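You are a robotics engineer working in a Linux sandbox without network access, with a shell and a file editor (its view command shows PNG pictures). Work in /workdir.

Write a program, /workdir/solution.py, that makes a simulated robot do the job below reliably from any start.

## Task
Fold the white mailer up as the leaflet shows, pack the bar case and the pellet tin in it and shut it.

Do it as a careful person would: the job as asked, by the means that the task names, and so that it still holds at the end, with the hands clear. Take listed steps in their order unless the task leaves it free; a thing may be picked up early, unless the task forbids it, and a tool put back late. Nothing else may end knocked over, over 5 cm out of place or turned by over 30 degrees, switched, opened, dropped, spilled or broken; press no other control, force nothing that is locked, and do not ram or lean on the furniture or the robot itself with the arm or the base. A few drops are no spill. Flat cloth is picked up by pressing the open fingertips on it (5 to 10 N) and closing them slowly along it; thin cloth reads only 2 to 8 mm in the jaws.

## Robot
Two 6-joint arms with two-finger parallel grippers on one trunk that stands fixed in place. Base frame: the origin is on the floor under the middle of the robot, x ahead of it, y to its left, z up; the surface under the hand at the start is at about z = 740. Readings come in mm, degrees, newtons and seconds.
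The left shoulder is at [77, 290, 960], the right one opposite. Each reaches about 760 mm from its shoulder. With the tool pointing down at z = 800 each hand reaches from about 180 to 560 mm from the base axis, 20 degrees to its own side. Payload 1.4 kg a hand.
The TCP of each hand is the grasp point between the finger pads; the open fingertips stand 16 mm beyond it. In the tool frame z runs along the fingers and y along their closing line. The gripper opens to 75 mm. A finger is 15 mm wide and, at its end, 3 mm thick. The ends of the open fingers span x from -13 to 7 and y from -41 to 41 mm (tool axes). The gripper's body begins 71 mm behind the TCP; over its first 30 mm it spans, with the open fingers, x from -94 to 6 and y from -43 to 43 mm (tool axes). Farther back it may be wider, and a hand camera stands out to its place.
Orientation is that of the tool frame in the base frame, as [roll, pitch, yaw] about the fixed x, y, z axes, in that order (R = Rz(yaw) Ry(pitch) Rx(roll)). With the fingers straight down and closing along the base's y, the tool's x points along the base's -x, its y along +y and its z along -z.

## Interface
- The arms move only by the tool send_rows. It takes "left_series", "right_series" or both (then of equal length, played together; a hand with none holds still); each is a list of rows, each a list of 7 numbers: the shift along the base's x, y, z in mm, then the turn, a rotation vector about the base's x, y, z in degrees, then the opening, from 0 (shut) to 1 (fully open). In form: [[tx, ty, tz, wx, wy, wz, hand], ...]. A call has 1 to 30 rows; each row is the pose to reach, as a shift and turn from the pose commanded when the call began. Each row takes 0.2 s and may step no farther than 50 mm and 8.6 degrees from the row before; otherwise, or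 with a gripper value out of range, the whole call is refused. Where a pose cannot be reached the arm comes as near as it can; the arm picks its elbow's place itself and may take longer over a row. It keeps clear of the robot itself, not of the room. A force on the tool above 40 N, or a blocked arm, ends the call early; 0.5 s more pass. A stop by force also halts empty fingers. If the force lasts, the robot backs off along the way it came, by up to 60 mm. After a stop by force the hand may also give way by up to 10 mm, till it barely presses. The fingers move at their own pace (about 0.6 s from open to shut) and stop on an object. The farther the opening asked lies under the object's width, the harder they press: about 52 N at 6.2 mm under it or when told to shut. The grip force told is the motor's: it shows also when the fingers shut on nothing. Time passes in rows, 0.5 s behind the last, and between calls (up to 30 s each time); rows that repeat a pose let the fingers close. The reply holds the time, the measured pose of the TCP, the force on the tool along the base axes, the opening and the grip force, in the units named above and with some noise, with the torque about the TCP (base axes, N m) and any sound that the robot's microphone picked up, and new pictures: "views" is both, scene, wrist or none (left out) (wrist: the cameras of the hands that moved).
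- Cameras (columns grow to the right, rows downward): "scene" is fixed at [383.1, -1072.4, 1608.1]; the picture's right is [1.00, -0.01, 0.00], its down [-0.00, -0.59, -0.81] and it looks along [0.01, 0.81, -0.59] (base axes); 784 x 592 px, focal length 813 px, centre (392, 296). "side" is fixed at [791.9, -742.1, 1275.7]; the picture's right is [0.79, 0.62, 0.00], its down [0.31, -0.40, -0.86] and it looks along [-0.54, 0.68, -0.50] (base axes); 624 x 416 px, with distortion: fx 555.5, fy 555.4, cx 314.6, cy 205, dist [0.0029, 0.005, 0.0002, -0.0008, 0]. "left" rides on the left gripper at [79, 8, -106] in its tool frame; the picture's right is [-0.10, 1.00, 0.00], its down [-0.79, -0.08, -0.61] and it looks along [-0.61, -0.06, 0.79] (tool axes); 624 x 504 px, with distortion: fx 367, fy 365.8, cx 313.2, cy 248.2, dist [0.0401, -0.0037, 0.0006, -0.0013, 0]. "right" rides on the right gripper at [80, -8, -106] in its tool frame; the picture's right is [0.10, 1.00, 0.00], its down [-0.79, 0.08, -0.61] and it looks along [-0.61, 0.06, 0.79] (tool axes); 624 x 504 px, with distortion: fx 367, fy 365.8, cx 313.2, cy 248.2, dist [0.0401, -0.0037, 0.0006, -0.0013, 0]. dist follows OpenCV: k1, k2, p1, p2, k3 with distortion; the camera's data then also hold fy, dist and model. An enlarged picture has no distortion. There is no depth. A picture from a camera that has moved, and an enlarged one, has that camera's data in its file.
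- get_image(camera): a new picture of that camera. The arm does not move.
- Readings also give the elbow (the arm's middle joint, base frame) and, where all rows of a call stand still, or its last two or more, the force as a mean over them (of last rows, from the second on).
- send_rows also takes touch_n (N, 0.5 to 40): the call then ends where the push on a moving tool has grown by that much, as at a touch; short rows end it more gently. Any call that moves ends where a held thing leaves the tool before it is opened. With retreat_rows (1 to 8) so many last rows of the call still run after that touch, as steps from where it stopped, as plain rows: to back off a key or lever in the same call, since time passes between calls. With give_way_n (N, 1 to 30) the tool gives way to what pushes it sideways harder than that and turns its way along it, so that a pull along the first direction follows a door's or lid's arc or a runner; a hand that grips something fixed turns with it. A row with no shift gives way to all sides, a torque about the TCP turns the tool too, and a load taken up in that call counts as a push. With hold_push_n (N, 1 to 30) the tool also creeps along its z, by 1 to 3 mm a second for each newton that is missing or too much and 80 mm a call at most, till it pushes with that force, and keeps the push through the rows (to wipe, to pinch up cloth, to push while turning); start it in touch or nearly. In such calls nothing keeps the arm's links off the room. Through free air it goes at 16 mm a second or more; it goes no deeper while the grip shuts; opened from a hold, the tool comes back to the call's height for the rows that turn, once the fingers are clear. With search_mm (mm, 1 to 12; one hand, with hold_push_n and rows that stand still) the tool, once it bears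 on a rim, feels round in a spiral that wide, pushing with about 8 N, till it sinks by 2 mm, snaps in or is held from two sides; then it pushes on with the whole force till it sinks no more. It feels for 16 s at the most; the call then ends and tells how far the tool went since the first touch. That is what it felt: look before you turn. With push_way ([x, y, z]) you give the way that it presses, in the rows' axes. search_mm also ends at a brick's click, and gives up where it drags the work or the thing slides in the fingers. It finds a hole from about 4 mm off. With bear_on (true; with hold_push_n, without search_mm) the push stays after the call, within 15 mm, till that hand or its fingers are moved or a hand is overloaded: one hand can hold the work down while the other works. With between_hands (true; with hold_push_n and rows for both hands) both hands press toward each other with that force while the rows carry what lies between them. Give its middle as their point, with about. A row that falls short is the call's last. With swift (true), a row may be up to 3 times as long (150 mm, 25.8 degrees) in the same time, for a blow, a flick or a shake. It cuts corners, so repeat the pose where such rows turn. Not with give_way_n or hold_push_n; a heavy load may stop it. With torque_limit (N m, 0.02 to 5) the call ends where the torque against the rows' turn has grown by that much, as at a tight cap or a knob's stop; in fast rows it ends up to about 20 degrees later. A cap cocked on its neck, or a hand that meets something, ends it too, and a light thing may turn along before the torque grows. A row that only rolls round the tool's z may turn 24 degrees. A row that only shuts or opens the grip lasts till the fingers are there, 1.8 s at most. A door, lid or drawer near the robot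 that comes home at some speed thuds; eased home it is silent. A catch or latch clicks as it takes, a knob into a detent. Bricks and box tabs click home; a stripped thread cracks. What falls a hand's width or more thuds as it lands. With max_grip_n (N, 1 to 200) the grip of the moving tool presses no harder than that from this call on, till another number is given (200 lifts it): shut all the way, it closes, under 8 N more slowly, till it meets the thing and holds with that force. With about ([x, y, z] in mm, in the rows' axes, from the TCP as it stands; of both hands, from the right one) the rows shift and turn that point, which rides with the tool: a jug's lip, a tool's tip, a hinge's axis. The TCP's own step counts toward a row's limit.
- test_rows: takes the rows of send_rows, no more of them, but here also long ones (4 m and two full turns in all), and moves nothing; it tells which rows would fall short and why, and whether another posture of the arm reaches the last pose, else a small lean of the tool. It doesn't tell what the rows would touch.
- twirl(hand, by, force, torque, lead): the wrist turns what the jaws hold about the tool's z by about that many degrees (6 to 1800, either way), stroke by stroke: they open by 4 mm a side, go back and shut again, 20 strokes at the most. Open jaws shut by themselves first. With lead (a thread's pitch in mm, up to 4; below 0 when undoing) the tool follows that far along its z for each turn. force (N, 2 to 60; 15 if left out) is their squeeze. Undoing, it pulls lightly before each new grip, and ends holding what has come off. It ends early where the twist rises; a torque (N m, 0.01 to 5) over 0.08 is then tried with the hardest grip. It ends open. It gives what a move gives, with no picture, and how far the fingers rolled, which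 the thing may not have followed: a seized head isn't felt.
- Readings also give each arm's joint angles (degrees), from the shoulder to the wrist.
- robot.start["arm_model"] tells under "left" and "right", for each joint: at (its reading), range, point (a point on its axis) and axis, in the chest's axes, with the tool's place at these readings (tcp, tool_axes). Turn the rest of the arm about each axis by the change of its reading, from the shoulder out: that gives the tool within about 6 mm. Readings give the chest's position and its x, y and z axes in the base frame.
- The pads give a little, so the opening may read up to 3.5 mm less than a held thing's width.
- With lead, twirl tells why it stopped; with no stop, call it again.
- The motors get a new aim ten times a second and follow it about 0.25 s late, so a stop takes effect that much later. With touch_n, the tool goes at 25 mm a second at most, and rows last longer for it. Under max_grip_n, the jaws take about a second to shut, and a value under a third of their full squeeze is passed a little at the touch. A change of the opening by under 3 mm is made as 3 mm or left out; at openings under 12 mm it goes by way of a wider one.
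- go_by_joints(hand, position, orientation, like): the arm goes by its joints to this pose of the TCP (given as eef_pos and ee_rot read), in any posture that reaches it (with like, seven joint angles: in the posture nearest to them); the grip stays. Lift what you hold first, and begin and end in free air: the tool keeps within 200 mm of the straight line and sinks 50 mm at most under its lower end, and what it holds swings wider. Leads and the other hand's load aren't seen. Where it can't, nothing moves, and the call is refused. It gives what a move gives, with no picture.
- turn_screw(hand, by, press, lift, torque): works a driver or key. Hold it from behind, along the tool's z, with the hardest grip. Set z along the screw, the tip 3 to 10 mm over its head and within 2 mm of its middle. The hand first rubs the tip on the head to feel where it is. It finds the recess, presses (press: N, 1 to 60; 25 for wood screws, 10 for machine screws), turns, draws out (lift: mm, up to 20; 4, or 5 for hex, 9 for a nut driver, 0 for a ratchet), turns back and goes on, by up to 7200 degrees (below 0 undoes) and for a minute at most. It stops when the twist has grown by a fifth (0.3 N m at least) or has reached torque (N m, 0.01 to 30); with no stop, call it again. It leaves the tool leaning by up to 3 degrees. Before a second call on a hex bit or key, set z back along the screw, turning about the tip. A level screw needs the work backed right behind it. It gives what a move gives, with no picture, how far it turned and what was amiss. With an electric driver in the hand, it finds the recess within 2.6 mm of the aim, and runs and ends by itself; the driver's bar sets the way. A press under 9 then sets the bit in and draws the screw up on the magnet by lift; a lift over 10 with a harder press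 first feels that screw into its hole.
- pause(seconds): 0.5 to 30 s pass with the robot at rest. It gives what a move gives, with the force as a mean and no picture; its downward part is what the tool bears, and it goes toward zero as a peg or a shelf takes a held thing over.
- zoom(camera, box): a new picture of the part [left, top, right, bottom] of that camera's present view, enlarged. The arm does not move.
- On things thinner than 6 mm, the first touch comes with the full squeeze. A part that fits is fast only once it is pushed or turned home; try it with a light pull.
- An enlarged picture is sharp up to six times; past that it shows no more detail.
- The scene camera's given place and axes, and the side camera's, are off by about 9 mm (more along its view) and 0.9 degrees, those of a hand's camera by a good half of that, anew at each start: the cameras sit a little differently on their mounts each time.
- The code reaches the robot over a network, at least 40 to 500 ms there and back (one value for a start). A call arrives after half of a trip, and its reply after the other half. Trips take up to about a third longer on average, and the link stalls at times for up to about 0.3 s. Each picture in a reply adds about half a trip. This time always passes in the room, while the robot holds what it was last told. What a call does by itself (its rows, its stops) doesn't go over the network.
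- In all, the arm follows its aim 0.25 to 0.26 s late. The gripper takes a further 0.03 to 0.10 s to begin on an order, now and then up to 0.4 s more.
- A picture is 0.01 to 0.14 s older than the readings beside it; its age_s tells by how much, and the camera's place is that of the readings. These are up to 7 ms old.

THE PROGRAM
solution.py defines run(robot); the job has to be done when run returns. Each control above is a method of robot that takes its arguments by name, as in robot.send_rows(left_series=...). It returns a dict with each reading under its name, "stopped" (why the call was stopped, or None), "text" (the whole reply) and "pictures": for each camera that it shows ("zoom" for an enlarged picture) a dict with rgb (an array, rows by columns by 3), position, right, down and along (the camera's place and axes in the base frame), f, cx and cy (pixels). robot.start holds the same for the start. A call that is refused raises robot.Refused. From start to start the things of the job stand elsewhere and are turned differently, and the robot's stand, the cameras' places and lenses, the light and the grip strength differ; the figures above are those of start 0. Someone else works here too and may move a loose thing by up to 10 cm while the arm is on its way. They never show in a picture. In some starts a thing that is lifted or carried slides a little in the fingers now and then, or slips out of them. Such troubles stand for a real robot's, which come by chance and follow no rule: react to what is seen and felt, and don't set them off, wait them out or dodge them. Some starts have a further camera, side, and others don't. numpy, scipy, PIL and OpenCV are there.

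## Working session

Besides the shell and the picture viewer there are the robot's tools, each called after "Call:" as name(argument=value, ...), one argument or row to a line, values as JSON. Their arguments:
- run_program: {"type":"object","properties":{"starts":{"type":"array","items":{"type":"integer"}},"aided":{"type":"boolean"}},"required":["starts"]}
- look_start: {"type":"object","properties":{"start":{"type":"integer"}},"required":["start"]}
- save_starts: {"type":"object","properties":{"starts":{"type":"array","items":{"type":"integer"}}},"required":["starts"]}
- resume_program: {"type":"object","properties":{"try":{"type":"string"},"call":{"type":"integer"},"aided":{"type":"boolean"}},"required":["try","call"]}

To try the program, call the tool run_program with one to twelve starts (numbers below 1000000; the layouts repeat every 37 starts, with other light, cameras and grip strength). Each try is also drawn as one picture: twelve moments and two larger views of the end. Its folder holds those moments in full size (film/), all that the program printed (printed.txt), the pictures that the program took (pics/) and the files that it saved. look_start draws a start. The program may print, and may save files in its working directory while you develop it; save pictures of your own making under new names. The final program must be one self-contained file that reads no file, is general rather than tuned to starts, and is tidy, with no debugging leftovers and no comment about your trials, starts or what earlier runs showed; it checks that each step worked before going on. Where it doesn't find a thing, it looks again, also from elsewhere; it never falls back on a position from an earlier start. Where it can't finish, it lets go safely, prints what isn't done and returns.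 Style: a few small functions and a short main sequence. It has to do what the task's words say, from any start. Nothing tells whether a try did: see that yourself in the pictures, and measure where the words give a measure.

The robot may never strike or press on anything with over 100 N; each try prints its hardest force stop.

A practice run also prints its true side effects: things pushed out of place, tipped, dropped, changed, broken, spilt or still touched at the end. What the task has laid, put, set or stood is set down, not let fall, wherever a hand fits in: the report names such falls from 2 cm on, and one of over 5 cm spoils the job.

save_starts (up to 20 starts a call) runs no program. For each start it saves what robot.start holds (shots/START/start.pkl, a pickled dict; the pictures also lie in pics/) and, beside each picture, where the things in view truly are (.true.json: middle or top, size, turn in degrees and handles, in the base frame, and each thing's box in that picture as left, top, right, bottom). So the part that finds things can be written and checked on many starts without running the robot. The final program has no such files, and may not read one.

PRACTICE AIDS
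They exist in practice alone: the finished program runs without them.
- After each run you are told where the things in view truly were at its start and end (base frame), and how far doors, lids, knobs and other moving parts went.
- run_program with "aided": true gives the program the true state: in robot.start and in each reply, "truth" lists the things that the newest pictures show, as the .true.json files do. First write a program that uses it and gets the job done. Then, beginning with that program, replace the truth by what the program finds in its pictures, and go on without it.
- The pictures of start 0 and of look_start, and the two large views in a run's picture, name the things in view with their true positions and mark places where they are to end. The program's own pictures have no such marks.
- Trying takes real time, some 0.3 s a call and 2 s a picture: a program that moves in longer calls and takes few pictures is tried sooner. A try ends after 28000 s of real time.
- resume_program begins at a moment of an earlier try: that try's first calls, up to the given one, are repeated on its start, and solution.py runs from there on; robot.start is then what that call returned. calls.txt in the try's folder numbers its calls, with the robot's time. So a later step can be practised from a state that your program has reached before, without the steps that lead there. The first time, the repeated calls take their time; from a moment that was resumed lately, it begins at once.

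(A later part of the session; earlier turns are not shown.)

```bash
cd /workdir/dev && wc -l *.py | tail -40 && cat core.py
```

```text
   309 moves.py
    19 pg.py
    21 pl.py
    24 qx.py
    19 r115.py
    24 r115b.py
    24 rect.py
    14 reg.py
    10 roll.py
    20 rp.py
    22 rt.py
    33 rx.py
   250 see.py
   230 sim.py
     8 st.py
   547 steps.py
    35 sx.py
     7 t1.py
     8 t2.py
     5 t3.py
    18 t4.py
    12 t5.py
    15 t6.py
     7 t7.py
    12 te.py
    23 tips.py
    16 top.py
    49 truthsee.py
    12 v1.py
    30 v2.py
    18 v3.py
    11 vp.py
    27 vt.py
    17 wl.py
    16 wv.py
     0 x.py
     7 x1.py
    35 x2.py
     7 x3.py
  3060 total
"""Folds a roll-end mailer from its flat blank, packs the bar case and the pellet tin, and shuts it."""
import re
from collections import namedtuple
from contextlib import suppress
from copy import deepcopy

import cv2
import numpy as np
from scipy.optimize import least_squares
from scipy.spatial.transform import Rotation

TABLE = 740.0
UP, NONE = np.array([0.0, 0.0, 1.0]), np.zeros(3)
COMPLIANCE = np.array([0.8, 0.77, 0.75, 5.2, 6.0, 6.0])  # of the joints, degrees per N m
FRICTION = np.array([0.2, 0.36, 0.35, 0.3, 0.3, 0.25])  # by so many degrees a joint trails its command
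JOINTS = [0, 1, 3, 4, 5, 6]  # the readings list one more joint, which is fixed
TRIES = 4  # for each step of the job


class Failed(Exception):
    """A step of the job could not be done."""


# ---------------------------------------------------------------- geometry

def vec(*values):
    return np.array(values, float)


def unit(v):
    return np.asarray(v, float) / np.linalg.norm(v)


def cos(degrees):
    return np.cos(np.radians(degrees))


def sin(degrees):
    return np.sin(np.radians(degrees))


def turn(axis, degrees):
    x, y, z = unit(axis)
    k = np.array([[0, -z, y], [z, 0, -x], [-y, x, 0]])
    return np.eye(3) + sin(degrees) * k + (1 - cos(degrees)) * k @ k


def rotvec(matrix):
    return np.degrees(Rotation.from_matrix(matrix).as_rotvec())


def from_rotvec(degrees):
    return Rotation.from_rotvec(np.radians(degrees)).as_matrix()


def heading(degrees):
    return vec(cos(degrees), sin(degrees), 0)


def tool(camera, lean=None, tilt=0):
    """Fingers down with the camera on the given side, then the wrist leant over by tilt toward lean."""
    x = unit(camera)
    upright = np.column_stack([x, np.cross(-UP, x), -UP])
    return turn(np.cross(UP, lean), tilt) @ upright if tilt else upright


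# ---------------------------------------------------------------- arms

# The end of a finger (+1 or -1 along the tool's y; 0 is midway between them) at point, pushing with force.
Aim = namedtuple('Aim', 'point axes width force finger', defaults=(0.0, NONE, 0))


def fingertip(width, finger):
    return vec(0, finger * (width / 2 + 1), 16)


def tcp_of(aim):
    return aim.point - aim.axes @ fingertip(aim.width, aim.finger)


class Arm:
    def __init__(self, name, start):
        model, chest = start['arm_model'][name], vec(*start['chest position'])
        self.name = name
        self.side = 1 if name == 'left' else -1
        self.zero, self.limits = np.array(model['at'])[JOINTS], np.array(model['range'])[JOINTS]
        self.pivots = np.array(model['point'])[JOINTS] + chest
        self.axes = np.array(model['axis'])[JOINTS]
        self.tcp, self.tool_axes = model['tcp'] + chest, np.array(model['tool_axes']).T
        self.offsets = np.zeros(6)  # true joint angles less their readings
        self.read(start)
        self.command, self.adrift = self.reading, False  # adrift: the robot's own command may lie some mm from this one
        self.aim, self.wanted, self.travel = self.present_aim(), self.joints, np.zeros(6)

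    def read(self, reply):
        rotation = Rotation.from_euler('xyz', reply[self.name + '_ee_rot'], degrees=True).as_matrix()
        self.width = reply[self.name + '_gripper_width']
        self.reading = (vec(*reply[self.name + '_eef_pos']), rotation, self.width)
        self.joints = np.array(reply[self.name + '_joint angles'])[JOINTS]
        self.force = -vec(*reply.get(self.name + '_mean force', reply[self.name + '_ft_force']))

    def halt(self):
        """Takes the pose that the hand has got to for its command, as the robot does after a stop."""
        self.command, self.adrift = (*self.reading[:2], self.width if self.command[2] else 0), True

    def settle(self):
        """Works out the robot's own command from where the hand has come to rest in free air."""
        self.command, self.adrift = self.pose(self.joints + self.travel * FRICTION), False

    def present_aim(self):
        return Aim(self.tip(), self.forward(self.joints + self.offsets)[1], self.command[2])

    def tip(self, finger=0):
        position, rotation, _ = self.forward(self.joints + self.offsets)
        return position + rotation @ fingertip(self.width, finger)

    def forward(self, joints):
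        """The TCP, the tool's axes and the Jacobian (mm and radians) at these joint angles."""
        rotation, shift, pivots, axes = np.eye(3), np.zeros(3), [], []
        for pivot, axis, angle in zip(self.pivots, self.axes, joints - self.zero):
            pivots.append(rotation @ pivot + shift)
            axes.append(rotation @ axis)
            rotation = rotation @ turn(axis, angle)
            shift = pivots[-1] - rotation @ pivot
        position = rotation @ self.tcp + shift
        jacobian = np.vstack([np.cross(axes, position - pivots).T, np.transpose(axes)])
        return position, rotation @ self.tool_axes, jacobian

    def solve(self, position, rotation, joints=None):
        """Joint angles, near these or else wrist up, that come nearest to this pose, and by how many mm they miss it."""
        if joints is None:
            reach = position - self.pivots[0]
            joints = vec(-self.side * np.degrees(np.arctan2(reach[1], reach[0])), 35, 105, 50, 90, 0)
        scale = vec(1, 1, 1, 200, 200, 200)
        for _ in range(60):
            at, axes, jacobian = self.forward(joints)
            error = np.r_[position - at, np.radians(rotvec(rotation @ axes.T))] * scale
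            if np.linalg.norm(error) < 0.02:
                break
            jacobian = jacobian * scale[:, None]
            step = np.degrees(np.linalg.solve(jacobian.T @ jacobian + 4 * np.eye(6), jacobian.T @ error))
            joints = np.clip(joints + step * min(1, 30 / abs(step).max()), *self.limits.T)
        return joints, np.linalg.norm(error)

    def reaches(self, aim):
        """Whether the arm gets to this aim with something to spare, not folded tight, its camera clear of the table and
        of the robot's platform."""
        position = tcp_of(aim)
        joints, miss = self.solve(position + 12 * unit(position - self.pivots[1]), aim.axes)
        x, _, z = position + aim.axes @ vec(102, 8 * self.side, -108)
        return miss < 0.5 and (abs(joints[:, None] - self.limits) > 5).all() and joints[2] < 146 and z > TABLE + 25 and (x > 150 or z > 930)

    def posture(self, aim):
        """Joint angles that put the fingertip on its aim. Where a joint would meet its end, the hand turns a little."""
        def error(joints):
            position, rotation, _ = self.forward(joints)
            return np.r_[position + rotation @ fingertip(aim.width, aim.finger) - aim.point, rotvec(rotation @ aim.axes.T) / 10]
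        low, high = self.limits.T + self.offsets + [[2], [-2]]
        joints, miss = self.solve(tcp_of(aim), aim.axes)
        if miss < 0.5 and (low < joints).all() and (joints < high).all():
            return joints
        fits = [least_squares(error, np.clip(guess, low, high), bounds=(low, high)) for guess in (joints, self.wanted)]
        best = min(fits, key=lambda fitted: fitted.cost)
        if np.linalg.norm(best.fun) > 2.2:
            raise Failed(f'the {self.name} hand cannot reach {np.round(aim.point)}')
        return best.x

    def lead_to(self, aim):
        """Joint angles to command for the next aim: the soft joints must be led past it, for its force and their friction."""
        joints = self.posture(aim)
        torque = self.forward(joints)[2].T @ np.r_[aim.force, np.cross(aim.point - tcp_of(aim), aim.force)] / 1000
        self.aim, self.wanted, self.travel = aim, joints, np.clip(self.travel + (joints - self.wanted) / 0.2, -1, 1)
        return joints - self.offsets + torque * COMPLIANCE + self.travel * FRICTION

    def pose(self, joints):
        return (*self.forward(joints)[:2], self.aim.width)

    def series(self, poses):
        """These poses as an argument for send_rows."""
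        position, rotation, _ = self.command
        return {self.name + '_series': [np.r_[p - position, rotvec(r @ rotation.T), w / 75].tolist() for p, r, w in poses]}


def pose_gap(a, b):
    return np.linalg.norm(b[0] - a[0]), np.linalg.norm(rotvec(b[1] @ a[1].T)), abs(b[2] - a[2])


def between(a, b, share):
    rotation = from_rotvec(share * rotvec(b[1] @ a[1].T)) @ a[1]
    return a[0] + share * (b[0] - a[0]), rotation, a[2] + share * (b[2] - a[2])


class Rig:
    """Both arms, moved through lists of aims."""

    def __init__(self, robot):
        self.robot = robot
        self.arms = self.left, self.right = Arm('left', robot.start), Arm('right', robot.start)
        self.belief, self.views, self.clicks = Belief(), [], 0
        self.station = None  # how far ahead the middle of the box is to stand
        self.parked = {}  # where each item was put aside
        self.felt = set()  # what the hands have felt to be done

    @property
    def box(self):
        return Mailer(self.belief.values)

    def note(self, reply):
        self.left.read(reply)
        self.right.read(reply)
        self.clicks += (reply.get('heard') or '').count('click')
        return reply

    def play(self, poses, hold=0, resumes=3, **options):
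        """Sends each arm its list of poses, one a row. The robot also stops where card slips out from between open
        fingers that only push it, or where a jolt reaches the hand that holds still; then the rows go on."""
        count = max(map(len, poses.values())) + hold
        plan = {arm: (poses.get(arm, [arm.command]) + poses.get(arm, [arm.command])[-1:] * count)[:count] for arm in self.arms}
        for first in range(0, count, 30):
            stopped = self.send({arm: plan[arm][first:first + 30] for arm in poses}, options)
            if not stopped:
                continue
            stop = re.search(r'row (\d+) \((left|right) hand\): the (held thing left|force on the tool)', stopped)
            hand = stop and getattr(self, stop[2])
            if not (stop and resumes and (hand.aim.width > 0 if 'held' in stop[3] else hand not in poses)):
                raise Failed('a move was ' + stopped.split(';')[0])
            row = min(count, first + int(stop[1])) - 1
            rest = {arm: [between(arm.command, rows[row], i / 4) for i in (1, 2, 3)] + rows[row:] for arm, rows in plan.items()}
            return self.play(rest, 0, resumes - 1, **options)

    def send(self, poses, options):
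        """One call of up to 30 rows; tells why it was stopped, if it was."""
        series = {name: rows for arm in poses for name, rows in arm.series(poses[arm]).items()}
        try:
            reply = self.note(self.robot.send_rows(**series, **options))
        except self.robot.Refused as refusal:
            raise Failed(f'a move was refused: {refusal}') from None
        for arm, rows in poses.items():
            arm.command = rows[-1]
            arm.adrift |= f'{arm.name} hand out of reach' in reply['text']
        if reply['stopped']:
            for arm in self.arms:
                arm.halt()
        return reply['stopped']

    def allows(self, arm, *aims):
        """Whether the arm can go through these aims, by its own model and by the robot's word."""
        poses = [(tcp_of(aim), aim.axes, aim.width) for aim in aims]
        return all(map(arm.reaches, aims)) and 'fall short' not in self.robot.test_rows(**arm.series(poses))['text']

    def together(self, aims, step=30, **options):
        """Takes each arm along straight lines through its aims, in steps of at most this many mm."""
        rows = {arm: [arm.command] for arm in aims}
        for stage in zip(*aims.values()):
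            legs = {arm: (rows[arm][-1], arm.pose(arm.lead_to(aim))) for arm, aim in zip(aims, stage)}
            count = max(1, *(int(np.ceil(np.divide(pose_gap(*leg), (step, 8, 25)).max())) for leg in legs.values()))
            for arm, leg in legs.items():
                rows[arm] += [between(*leg, (i + 1) / count) for i in range(count)]
        self.play({arm: poses[1:] for arm, poses in rows.items()}, **options)

    def move(self, arm, *aims, **options):
        self.together({arm: aims}, **options)

    def swing_rows(self, arm, aim):
        """Rows through free air that turn every joint evenly, so that none meets its limit on the way."""
        first, last = arm.solve(*arm.command[:2], arm.joints)[0], arm.lead_to(aim)
        fine = [arm.pose(first + s * (last - first)) for s in np.linspace(0, 1, 121)]
        floor = min(fine[0][0][2], fine[-1][0][2])
        fine = [(vec(p[0], p[1], max(p[2], floor)), r, w) for p, r, w in fine]
        rows = [arm.command]
        for pose, following in zip(fine, fine[1:]):
            shift, angle, _ = pose_gap(rows[-1], following)
            if shift > 48 or angle > 8.4:
                rows.append(pose)
        return rows[1:] + fine[-1:]

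    def swing(self, *pairs):
        """Takes each (arm, aim) through free air, all at once."""
        for _ in range(2):
            self.play({arm: self.swing_rows(arm, aim) for arm, aim in pairs}, hold=1)
            short = [(arm, aim) for arm, aim in pairs if np.greater(pose_gap(arm.command, arm.reading)[:2], (15, 5)).any()]
            for arm, aim in pairs:
                if arm.adrift or (arm, aim) in short:
                    arm.settle()
            if not (pairs := short):
                return
        raise Failed(f'the {pairs[0][0].name} arm fell short of its aim')
```

```bash
cd /workdir/dev && cat steps.py
```

```text
# ---------------------------------------------------------------- folding

class Crease:
    """A crease through point; out is the way that its flap lies before folding, toward the way that it folds."""

    def __init__(self, point, out, toward=UP):
        self.point, self.out, self.toward = point, out, toward
        self.axis = np.cross(out, toward)

    def along(self, angle):
        return cos(angle) * self.out + sin(angle) * self.toward

    def at(self, angle, radius):
        return self.point + radius * self.along(angle)

    def angle_of(self, point):
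        return (np.degrees(np.arctan2((point - self.point) @ self.toward, (point - self.point) @ self.out)) + 90) % 360 - 90

    def hand(self, angle):
        """Tool axes with the fingers along the flap at this angle, pointing at the crease, and the camera toward the robot."""
        x, z = -np.sign(self.axis[0]) * self.axis, -self.along(angle)
        return np.column_stack([x, np.cross(z, x), z])

    @property
    def outer_finger(self):
        return 1 if self.hand(90)[:, 1] @ self.out > 0 else -1

    def push(self, angle, radius, axes, force, width=0, finger=0):
        """A fingertip on the flap's outer face, pushing square to it."""
        normal = self.along(angle + 90)
        return Aim(self.at(angle, radius) - 3 * normal, axes, width, force * normal, finger)


def hands_for(rig, crease):
    """The hand on the flap's side, which works it, and the other one, which holds."""
    return rig.arms if crease.out[1] > 0 else rig.arms[::-1]


def grip_card(rig, arm, aim, force):
    rig.move(arm, aim._replace(width=0), hold=4, max_grip_n=force)
    if not 1 < arm.width < 7:
        raise Failed('the fingers missed the card')


def carry_edge(rig, arm, crease, length, thrust, lift, top):
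    """Nothing fits under a flat flap: a finger, set down by its edge, pushes against it and takes it up by friction."""
    height = arm.tip(arm.aim.finger)[2] - crease.point[2]
    edge = lambda angle, force: arm.aim._replace(point=crease.at(angle, length) + height * UP, force=force)
    rig.move(arm, edge(0, -crease.out - 3 * UP), edge(0, -thrust * crease.out - 3 * UP), step=10)
    status(rig, 'pushed')
    arc = lambda a: edge(a, -thrust * crease.along(a) + lift * min(1, a / 15) * crease.along(a + 90))
    rig.move(arm, *map(arc, np.linspace(0, top, 7)[1:]), step=12)
    status(rig, 'carried')
    rig.move(arm, edge(top, NONE), shifted(edge(top, NONE), 20 * crease.along(top)), step=20)


def sweep_over(rig, arm, crease, radius, most, pauses):
    """Pushes a wall over as far as it goes, the harder the more it lags, so that it springs back to nearly upright."""
    push = lambda a, force: crease.push(a, radius, crease.hand(np.interp(a, (50, 110, 150), (32, 44, 52))), force)
    angle, force = 10, 4
    while force < 12 and angle < 140:
        goal = min(angle + 26, 155)
        rig.move(arm, *[push(a, force) for a in np.linspace(angle, goal, 4)[1:]], step=12)
        angle = crease.angle_of(arm.tip())
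        force += max(-1, (goal - angle - 3) / 4)
    status(rig, f'swept {angle:.0f} {force:.1f}')
    rig.move(arm, push(148, 12), push(153, most), step=12)
    for _ in range(pauses):
        rig.robot.pause(seconds=28)
    status(rig, 'held')
    rig.move(arm, *[push(a, max(0, a - 90) / 20) for a in np.linspace(angle, 60, 5)], step=20)


def crack_lid(rig):
    """Bends the lid up once, so that it stays a little off the table."""
    box = rig.box
    lid = Crease(box.at(0, 115, HALF_CARD), box.y)
    worker, holder = hands_for(rig, lid)
    aims = {worker: Aim(box.at(0, 286), lid.hand(73), 75, -3 * UP, lid.outer_finger),
            holder: Aim(box.at(0, 20, 3), lid.hand(115), 0, -20 * UP)}
    rig.swing(*[(arm, raised(aim, 50)) for arm, aim in aims.items()])
    press(rig, aims)
    carry_edge(rig, worker, lid, 160, 9, 1.4, 52)
    rig.together({holder: [raised(holder.aim, z) for z in (2, 60)], worker: [raised(worker.aim, z) for z in (10, 20)]})
    status(rig, 'gap')


def fold_front(rig):
    """Presses on the raised lid, so that the blank tips up and a finger gets under the front wall, and sweeps that over."""
    box = rig.box
    if box.folds['lid'] < 8:
        crack_lid(rig)
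    front = Crease(box.at(35 * np.sign(box.x[0]), -54, HALF_CARD), -box.y)
    worker, holder = hands_for(rig, front)
    tip, before = Aim(box.at(0, 165, 3), front.hand(95), 0, -5 * UP), Aim(front.at(2, 85), front.hand(32))
    rig.swing((worker, raised(before, 50)), (holder, raised(tip, 90)))
    press(rig, {holder: tip, worker: before}, 50)
    status(rig, 'tipped')
    rig.move(worker, before._replace(point=front.at(4, 42)), step=15)
    hold = Aim(box.at(0, 22, 3), front.hand(122), 0, -20 * UP)
    rig.move(holder, raised(tip, 2), raised(tip, 70), raised(hold, 60))
    status(rig, 'dropped')
    press(rig, {holder: hold})
    status(rig, 'held')
    sweep_over(rig, worker, front, 49, 14, 1)
    draw_off(rig, holder, worker)
    status(rig, 'front free')


def fold_back(rig):
    """Raises the lid, so that a finger gets under the back wall, and sweeps that over."""
    box = rig.box
    back, lid = (Crease(box.at(0, y, HALF_CARD), box.y) for y in (54, 115))
    worker, holder = hands_for(rig, back)
    hold, before = Aim(box.at(0, -19, 3), back.hand(106), 0, -14 * UP), Aim(lid.at(2, 180), lid.hand(32))
    rig.swing((worker, raised(before, 70)), (holder, raised(hold, 90)))
    press(rig, {holder: hold, worker: before})
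    if box.folds['back wall'] < 20:
        rig.move(worker, *[lid.push(a, r, before.axes, a / 70) for a, r in ((4, 140), (25, 130), (50, 120), (72, 110))], step=25)
        status(rig, 'lid up')
        rig.move(worker, *[lid.push(a, r, before.axes, 1.5) for a, r in ((72, 60), (70, 25))], step=20)
    rig.move(worker, back.push(10, 58, before.axes, 2), step=20)
    status(rig, 'under')
    rig.move(holder, hold._replace(force=-20 * UP))
    sweep_over(rig, worker, back, 52, 15, 2)
    rig.together({worker: [shifted(worker.aim, 60 * box.y - 25 * UP), Aim(box.at(0, 290, 15), before.axes)],
                  holder: [raised(hold, 2), raised(hold, 110)]})
    rig.move(worker, raised(worker.aim, 150), step=45)
    status(rig, 'back free')


def carry_box(rig, goal):
    """Takes the box by its front wall and slides it to this x, y and yaw."""
    arm = rig.left if rig.box.at(0, 150)[1] > 0 else rig.right
    start, folds = rig.belief.values[:3], rig.belief.values[3:]
    goal = goal + (0, 0, 360 * round((start[2] - goal[2]) / 360))
    camera = min(-1, 1, key=lambda way: way * (rig.box.x + Mailer(np.r_[goal, folds]).x) @ vec(1, -arm.side, 0))
    places = [Mailer(np.r_[start + s * (goal - start), folds]) for s in np.linspace(0, 1, 5)]
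    path = [Aim(box.on('front wall', 0, -82), tool(camera * box.x, camera * box.x, 20), 0) for box in places]
    grip = within_reach(arm, path[0]._replace(width=50), raised(path[0], 80))[0]
    path = [aim._replace(axes=turn(UP, box.yaw - start[2]) @ grip.axes) for aim, box in zip(path, places)]
    above = within_reach(arm, shifted(grip, 30 * rig.box.y + 215 * UP))[0]
    rig.swing(*[(each, above if each is arm else rest_aim(each)) for each in rig.arms])
    rig.move(arm, raised(grip, 80), raised(grip, 20), grip, step=40)
    grip_card(rig, arm, path[0], 20)
    status(rig, 'gripped')
    rig.move(arm, *[raised(aim, 3) for aim in path], path[-1], step=20)
    rig.belief.values[:3] = goal
    status(rig, 'carried')
    rig.move(arm, path[-1]._replace(width=50), hold=1, max_grip_n=200)
    lift_off(rig, arm, by=110)


def face_box(rig):
    """Turns the box till its front is toward the robot."""
    carry_box(rig, vec(rig.station, 0, -90))


def faced(slack, skew):
    return lambda rig: abs(rig.box.centre[:2] - (rig.station + 5, 0)).max() < slack and rig.box.y[0] > cos(skew)


def outward(box, arm):
    return -arm.side * box.x


def hold_base(rig, arm, force):
    out = outward(rig.box, arm)
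    return Aim(rig.box.at(0, 3, 3) + 35 * out, turn(rig.box.x, 9) @ tool(out, out, 23), 0, -force * UP)


def ear_path(box, arm, wall, last):
    """The fingertips' way round an ear's crease. The springy wall gives way, first inward and then outward."""
    out, path, first = outward(box, arm), [], min(0, box.folds[f'{arm.name} {wall.split()[0]} ear'])
    approach = (first - 28, 72, 0), (first - 38, 39, 0), (first, 39, 1)
    for angle, radius, force in *approach, *((a, 39, 2) for a in range(20, 140, 26)), (150, 39, last):
        bent = box.folded({wall: box.folds[wall] + np.interp(angle, (-50, 0, 50, 150), (0, 12, 10, -10))})
        ear = Crease(bent.on(wall, -95 * arm.side, 68 * PANELS[wall][2][1]), out, bent.frames[wall][0][:, 2])
        aim = ear.push(angle, radius, tool(-out - 0.2 * box.y, out, 32), force)
        path.append(aim._replace(point=vec(*aim.point[:2], max(aim.point[2], TABLE + 10))))
    return path


def fold_ears(rig, worker, holder):
    """Pushes the two ears on the worker's side round, far into the box."""
    box, out, hold = rig.box, outward(rig.box, worker), hold_base(rig, holder, 11)
    paths = [ear_path(box, worker, wall + ' wall', last) for wall, last in (('front', 3.3), ('back', 4.5))
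             if box.folds[f'{worker.name} {wall} ear'] <= 72]
    clear = lambda aim: shifted(aim, (170 - (aim.point - box.centre) @ out) * out + 3 * UP)
    rig.swing((holder, raised(hold, 110)), (worker, raised(clear(paths[0][0]), 50)))
    press(rig, {holder: hold})
    for path in paths:
        rig.move(worker, clear(path[0]), *path[:2])
        rig.move(worker, *path[2:], step=12)
        status(rig, 'ear')
        rig.move(worker, *[shifted(aim, NONE) for aim in path[-2:3:-1]], clear(path[4]))
    draw_off(rig, holder, worker, by=100)


def right_back_wall(rig, arm):
    """Nudges the back wall upright, by the lid's wing, so that its ear goes under the side wall's top."""
    box, out = rig.box, outward(rig.box, arm)
    behind = lambda angle, beside: Aim(box.folded({'back wall': angle}).on('lid', -beside * arm.side, 165, -4), tool(-out, out, 55))
    rig.swing((arm, behind(60, 260)))
    rig.move(arm, behind(60, 100), *[behind(a, 100)._replace(force=-box.y) for a in (72, 84, 96)], step=40)
    status(rig, 'righted')
    rig.move(arm, behind(86, 100), behind(76, 110), step=10)
    rig.move(arm, behind(70, 260), step=45)


def side_creases(box, arm):
    """The creases at the foot and at the top of the upright side wall."""
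    return [Crease(box.at(-98.2 * arm.side, y, HALF_CARD + z), outward(box, arm)) for y, z in ((-15, 0), (-5, 61))]


def side_hand(crease, angle, back=20):
    """The hand at a side wall, leant toward the robot."""
    return turn((0, -1, 0), back) @ crease.hand(angle)


def grip_front(rig, holder, worker, waiting):
    """One hand takes the box by its front wall and holds that upright, while the other goes to wait at this aim."""
    box, out = rig.box.folded({'front wall': 86}), outward(rig.box, holder)
    grip = Aim(box.on('front wall', -40 * holder.side, -85), turn(box.x, 4) @ tool(out, out, 25), 50)
    rig.swing((holder, raised(grip, 80)), (worker, raised(waiting, 50)))
    rig.together({holder: [raised(grip, 20), grip], worker: [raised(waiting, 20), waiting]})
    grip_card(rig, holder, grip, 30)
    return holder.aim


def hold_down(rig, holder, grip):
    """Presses the box onto the table by its front wall. It slides a little with the hand."""
    rig.move(holder, grip, grip._replace(force=-12 * UP), step=10)
    rig.belief.values[:2] += (holder.tip() - grip.point) @ rig.box.x * rig.box.x[:2]


def raise_side(rig, worker, holder):
    """Lifts the box by its front wall, to get a finger under the side wall, and pushes that upright."""
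    foot, _ = side_creases(rig.box, worker)
    before = Aim(foot.at(2, 150), foot.hand(35))
    grip = grip_front(rig, holder, worker, before)
    rig.move(holder, raised(grip, 28), step=10)
    rig.move(worker, before._replace(point=foot.at(2, 105)), step=20)
    hold_down(rig, holder, grip)
    status(rig, 'under')
    foot, _ = side_creases(rig.box, worker)
    radius = 105 if rig.box.folds[worker.name + ' outer wall'] < 25 else 80
    lift = lambda *angles: [foot.push(a, radius, side_hand(foot, 35 + a / 4, a / 5), 1.4, 0, -foot.outer_finger) for a in angles]
    if rig.box.folds[holder.name + ' outer wall'] < 80:
        rig.move(worker, *lift(15, 30, 45, 20), before._replace(point=foot.at(8, 170)))
        right_back_wall(rig, worker)
        rig.swing((worker, raised(before, 20)))
        rig.move(worker, raised(before, 4), before._replace(point=foot.at(5, 105)))
        status(rig, 'under')
    rig.move(worker, *lift(15, 30, 50, 70, 88), step=20)
    status(rig, 'up')


def straddle_side(rig, worker, holder):
    """Pushes a rolled side wall that has sprung back upright with one finger, and its inner wall down with the other."""
    def push(angle, radius, hand, width, force):
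        foot, _ = side_creases(rig.box, worker)
        return foot.push(angle, radius, side_hand(foot, hand), force, width, foot.outer_finger)
    start = rig.box.folds[worker.name + ' outer wall']
    waiting = raised(push(start - 20, 75, 40, 75, 0), 50)
    hold_down(rig, holder, grip_front(rig, holder, worker, waiting))
    if rig.box.folds[holder.name + ' outer wall'] < 80:
        right_back_wall(rig, worker)
        rig.swing((worker, waiting))
    rig.move(worker, push(start - 20, 70, 40, 75, 0), push(start - 15, 52, 40, 75, 0), push(start, 48, 40, 75, 2), step=15)
    status(rig, 'straddled')
    stages = (70, 48, 48, 70, 3), (88, 48, 58, 58, 4), (90, 44, 72, 48, 3), (90, 34, 82, 44, 2), (90, 26, 90, 42, 0)
    rig.move(worker, *[push(*stage) for stage in stages], step=10)
    status(rig, 'up')


def roll_side(rig, worker):
    """One finger rolls the inner wall over the ears and down, while the other keeps the outer wall upright."""
    _, top = side_creases(rig.box, worker)
    inner = -top.outer_finger
    push = lambda angle, radius, hand, force, width=0: top.push(angle, radius, side_hand(top, hand), force, width, inner)

    def braced(angle, radius, hand, force):
        aim = push(angle, radius, hand, force)
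        return aim._replace(width=(top.point - aim.point) @ top.out / sin(hand), force=aim.force - 4 * top.out)
    rig.move(worker, push(95, 36, 52, 2, 10), push(110, 32, 48, 4, 25), push(135, 30, 44, 5, 55), step=15)
    stages = (155, 30, 44, 5), (175, 30, 54, 5.5), (195, 33, 66, 5.5), (210, 37, 78, 5), (225, 42, 88, 4)
    rig.move(worker, *[braced(*stage) for stage in stages], step=10)
    status(rig, 'over')
    if worker.tip(inner)[2] > TABLE + 50:
        raise Failed('the inner wall does not go down')


def latch_side(rig, arm):
    """Pinches the double wall and drags it down, till its tabs click into their slots."""
    _, top = side_creases(rig.box, arm)
    pinch, clicks = Aim(top.point - 5 * top.out - 39 * UP, side_hand(top, 90), 0, -2 * UP), rig.clicks
    rig.move(arm, pinch._replace(width=45), pinch._replace(width=25), hold=1)
    for grip, drag in (14, 24), (8, 22), (20, 27):
        rig.move(arm, pinch, hold=5, max_grip_n=200)
        status(rig, 'pinched')
        rig.move(arm, pinch, hold=2, max_grip_n=grip)
        rig.move(arm, pinch._replace(force=-drag * UP), hold=2, step=20)
        status(rig, 'dragged')
        rig.move(arm, raised(pinch, -8), raised(pinch, -8)._replace(width=22), hold=1)
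        if rig.clicks > clicks:
            break
        rig.move(arm, raised(pinch, 0)._replace(width=22))
    rig.move(arm, raised(pinch, -8)._replace(width=45))
    status(rig, 'opened')


def fold_side(rig, worker, holder):
    """Raises a side wall, rolls it over the ears and pinches it till its tabs are in."""
    outer, top, inner = (rig.box.folds[f'{worker.name} {part}'] for part in SIDE_PARTS)
    if outer > 30 and top + inner > 60:
        straddle_side(rig, worker, holder)
    else:
        raise_side(rig, worker, holder)
        roll_side(rig, worker)
    latch_side(rig, worker)
    draw_off(rig, worker, by=100)
    rig.move(holder, raised(holder.aim, 0), raised(holder.aim, 0)._replace(width=30), hold=1, max_grip_n=200)
    draw_off(rig, holder, by=100)


# ---------------------------------------------------------------- packing and shutting

def regrip(rig, arm, item, camera, place):
    """Takes up the item where it lies in the box."""
    camera = turn(UP, place[2]) @ camera
    aim = Aim(rig.box.at(*place[:2], 7), tool(camera, camera, 15), item.width + 14)
    rig.swing((arm, raised(aim, 110)))
    rig.move(arm, raised(aim, 30), aim._replace(force=-UP), step=15)
    if not grip_item(rig, arm, item):
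        raise Failed('the fingers missed it')
    rig.move(arm, raised(arm.aim, 24), step=8)


def fetch(rig, arm, item, camera, x, y):
    """Brings the item to above this place in the box; gives the aim that sets it down there."""
    box, inside = rig.box, match_packed(rig.views, item, rig.box)
    rig.felt.discard(item.name + ' set down')
    rig.swing(*[(each, rest_aim(each)) for each in rig.arms])
    if inside is None:
        pick_up(rig, arm, item, rig.parked[item.name])
    else:
        regrip(rig, arm, item, camera, inside)
    grasp = arm.aim
    axes = turn(UP, np.degrees(np.arctan2(*camera[1::-1]) - np.arctan2(*grasp.axes[1::-1, 0]))) @ grasp.axes
    aim = Aim(box.at(x, y, 7), axes, 0)
    if inside is None:
        beside = shifted(aim, 200 * outward(box, arm))
        rig.move(arm, raised(grasp, 13), step=7)
        rig.swing((arm, raised(beside, 12)))
        rig.move(arm, raised(beside, 78), raised(aim, 78))
    status(rig, 'fetched')
    return aim


def pack_case(rig, arm):
    set_down(rig, arm, CASE, fetch(rig, arm, CASE, outward(rig.box, arm), 4, 7), 54)
    rig.felt.add(CASE.name + ' set down')
    status(rig, 'laid')
    draw_off(rig, arm, by=110)


def shove_case(rig, arm):
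    """Shoves the case up to the back wall, by opening the fingers between it and the front wall."""
    box, out = rig.box, outward(rig.box, arm)
    shove = Aim(box.at(0, -32, 8), tool(out, out, 15))
    rig.swing((arm, raised(shove, 110)), (rig.right, rest_aim(rig.right)))
    rig.move(arm, raised(shove, 25), shove, step=20)
    status(rig, 'before')
    rig.move(arm, shifted(shove, 16 * box.y)._replace(width=43), hold=1, step=5)
    status(rig, 'shoved')
    rig.move(arm, shifted(shove, 10 * box.y)._replace(width=20))
    draw_off(rig, arm, by=110)


def pack_tin(rig, arm):
    """Lowers the tin along the front wall, and slides it up to the case, so that it leaves room for the tuck flap."""
    box = rig.box
    aim = fetch(rig, arm, TIN, -box.y, 0, -16)
    front, back = shifted(aim, -12 * box.y), shifted(aim, 2 * box.y)
    rig.move(arm, raised(aim, 24), raised(front, 24), raised(front, 8), raised(back, 3), step=12)
    status(rig, 'in')
    set_down(rig, arm, TIN, back, 66)
    rig.felt.add(TIN.name + ' set down')
    status(rig, 'laid')
    draw_off(rig, arm, by=110)


def hand_beside(up, out, lean, camera):
    """Tool axes in the plane of a panel, leant from up toward out, with the camera inward (1) or outward (-1)."""
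    x, z = camera * (sin(lean) * up - cos(lean) * out), -cos(lean) * up - sin(lean) * out
    return np.column_stack([x, np.cross(z, x), z])


def hold_floor(rig, arm):
    """Presses the packed box down, beside the tin."""
    box, out = rig.box, outward(rig.box, arm)
    return Aim(box.at(0, -7, 3) + 45 * out, turn(box.x, 19) @ tool(out, out, 25), 0, -11 * UP)


def fold_tuck(rig, worker, holder):
    """Grips the tuck flap from the side and rolls it over, while the lid is bent back to keep the hand within its range."""
    box, out, hold = rig.box, outward(rig.box, worker), hold_floor(rig, holder)

    def grip(angle, lid):
        bent = box.folded({'lid': lid + 90 - box.folds['back wall']})
        tuck = Crease(bent.on('lid', -35 * worker.side, 219.5), *bent.frames['lid'][0].T[1:])
        return Aim(tuck.at(angle, 25), hand_beside(tuck.along(angle), out, 68, -1))
    path = [grip(angle, -15 - 0.3 * angle) for angle in np.linspace(box.folds['tuck flap'], 108, 7)]
    first, last = path[0]._replace(point=box.on('tuck flap', -35 * worker.side, 245), width=65), path[-2]._replace(width=40)
    beside, first = within_reach(worker, shifted(first, 75 * out), first)
    rig.swing((holder, raised(hold, 130)), (worker, beside))
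    press(rig, {holder: hold})
    rig.move(worker, first, path[0]._replace(width=30), step=20)
    grip_card(rig, worker, path[0], 30)
    status(rig, 'gripped')
    rig.move(worker, *path, hold=2, step=15)
    status(rig, 'rolled')
    rig.move(worker, path[-2], last, shifted(last, 75 * out), step=20, max_grip_n=200)
    status(rig, 'let go')
    draw_off(rig, holder, worker, by=90)


def wing_crease(box, arm, lean):
    """The crease of the wing on this arm's side, and the way up the lid, when the lid leans forward by so much."""
    bent = box.folded({'lid': lean + 90 - box.folds['back wall']})
    up, inward = bent.frames['lid'][0].T[1:]
    return Crease(bent.on('lid', -86.8 * arm.side, 170), outward(box, arm), inward), up


def roll_wing(rig, arm, rest, upright):
    """Grips a wing and rolls it forward, which also brings the lid from its lean at rest to nearly upright."""
    def grip(angle, width=0, lean=upright):
        wing, up = wing_crease(rig.box, arm, lean)
        return Aim(wing.at(angle, 24), hand_beside(up, wing.along(angle), 58, -1), width)
    start = rig.box.folds[arm.name + ' lid wing']
    first = grip(start, 60)._replace(point=grip(start, lean=rest).point)
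    rig.swing((arm, *within_reach(arm, backed(first, 70))))
    rig.move(arm, *within_reach(arm, first), grip(start, 30), step=20)
    grip_card(rig, arm, grip(start), 30)
    status(rig, 'gripped')
    rig.move(arm, *map(grip, np.linspace(start, 90, 6)), step=15)
    status(rig, 'rolled')
    rig.move(arm, grip(65), grip(45), grip(40, 45), backed(grip(40, 45), 70), step=25, max_grip_n=200)
    status(rig, 'let go')


def pinch_wing(rig, arm, rest, upright):
    """Pushes a wing on with one finger, the other behind the lid, and pinches it flat, so that it springs back to square.
    Tells whether the fingers felt both layers of card."""
    def push(angle, width, force=0):
        (wing, _), (_, up) = (wing_crease(rig.box, arm, lean) for lean in (np.interp(angle, (100, 150), (rest, upright)), upright))
        axes = hand_beside(up, wing.out, 50, 1)
        return within_reach(arm, wing.push(angle, 36, axes, force, width, np.sign(axes[:, 1] @ wing.toward)))[0]
    path = [push(*stage) for stage in ((15, 20), (50, 35, 1), (75, 55, 2), (100, 55, 3), (125, 45, 3), (150, 28, 2))]
    rig.swing((arm, *within_reach(arm, shifted(path[0], 55 * outward(rig.box, arm)))))
    rig.move(arm, *path, step=12)
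    rig.move(arm, push(176, 0), hold=4, max_grip_n=20)
    rig.robot.pause(seconds=6)
    status(rig, 'pinched')
    caught, last = arm.width > 4.2, push(85, 75)
    rig.move(arm, push(150, 35), push(120, 65), last, *within_reach(arm, backed(last, 50)), step=25, max_grip_n=200)
    status(rig, 'let go')
    return caught


def fold_wing(rig, worker, holder):
    wing, hold = worker.name + ' lid wing', hold_floor(rig, holder)
    rest = rig.box.folds['lid'] + rig.box.folds['back wall'] - 90
    upright = max(rest, -12)
    rig.felt.discard(wing + ' pinched')
    rig.swing((holder, raised(hold, 130)))
    press(rig, {holder: hold})
    if rig.box.folds[wing] < 38:
        roll_wing(rig, worker, rest, upright)
        rest = min(upright, rest + 11)
    if pinch_wing(rig, worker, rest, upright):
        rig.felt.add(wing + ' pinched')
    draw_off(rig, holder, by=110)


def lid_hand(box, arm, pitch):
    """The hand over the lid, with its fingers one behind the other; gives its axes and its front finger."""
    out = outward(box, arm)
    axes = turn(box.x, pitch) @ tool(out, out, 25)
    return axes, -np.sign(axes[:, 1] @ box.y)


def on_lid(box, arm, lid, pitch, force):
    axes, front = lid_hand(box, arm, pitch)
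    return Aim(box.folded({'back wall': 90, 'lid': lid}).on('lid', 0, 175, -3), axes, 54, -force * UP, -front)


def astride(box, arm, lid, tuck, force):
    """One fingertip on the tuck flap and the other on the lid, as far as the hand can be turned that way."""
    bent = box.folded({'back wall': 90, 'lid': lid, 'tuck flap': tuck})
    point = bent.on('tuck flap', 0, 262.5, -4)
    gap = bent.on('lid', 0, 179.5, -4) - point
    axes, front = lid_hand(box, arm, max(-6, np.degrees(np.arctan2(gap[2], gap @ box.y))))
    return within_reach(arm, Aim(point + 2 * UP, axes, min(75, np.linalg.norm(gap) - 3), force * box.y - min(2, 1 + force) * UP, front))[0]


def check_lid(rig, arm, slack):
    status(rig, 'lid')
    error = arm.tip(arm.aim.finger) - arm.aim.point
    if max(error[2], error @ rig.box.y) > slack:
        raise Failed('the lid does not come down')


def tuck_in(rig, worker, holder):
    """Draws the lid half down by the tuck flap, pinches flap and lid together, and lowers the flap in behind the front
    wall, while the other hand backs the box."""
    box, out, start = rig.box, outward(rig.box, holder), rig.box.folds['lid']
    backing = lambda gap, force: Aim(box.at(4, 58 + gap, 42), turn(box.x, -24) @ tool(out, out, 50), 0, -force * box.y)
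    aside = within_reach(holder, shifted(backing(20, 0), 90 * UP + 190 * out))[0]
    first = astride(box, worker, start, box.folds['tuck flap'], 0)._replace(point=box.on('tuck flap', 0, 262.5, -5) + 2 * UP, force=NONE)
    rig.swing((worker, within_reach(worker, raised(first, 35))[0]), (holder, aside))
    path = [astride(box, worker, lid, tuck, 0) for lid, tuck in ((-5, 54), (10, 59), (25, 66), (38, 74)) if lid > start]
    rig.move(worker, first, *path, step=12)
    check_lid(rig, worker, 14)
    rig.move(holder, shifted(backing(15, 0), 130 * out), backing(15, 0), backing(0, 0), step=25)
    for lid, tuck, force in (41, 85, 1.5), (42, 98, 2), (44, 112, 3), (46, 124, 4), (55, 124, 4), (66, 122, 4):
        rig.together({worker: [astride(box, worker, max(lid, start - 6), tuck, force)], holder: [backing(0, force)]}, step=8, max_grip_n=10)
        check_lid(rig, worker, 18)
    rig.together({worker: [on_lid(box, worker, 74, 16, 5), on_lid(box, worker, 83, 4, 9)],
                  holder: [backing(0, 2), backing(15, 0)]}, step=8, max_grip_n=200)
    rig.move(holder, shifted(backing(15, 0), 130 * out), aside)


def shut_lid(rig, worker, holder):
    """Tucks the flap in and presses the lid home."""
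    if rig.box.folds['lid'] < 75:
        tuck_in(rig, worker, holder)
    else:
        rig.swing((worker, raised(on_lid(rig.box, worker, 83, 0, 0), 40)))
    rig.move(worker, on_lid(rig.box, worker, 92, -6, 15), step=8)
    rig.robot.pause(seconds=20)
    check_lid(rig, worker, 14)
    rig.felt.add('lid home')
    draw_off(rig, worker)
```

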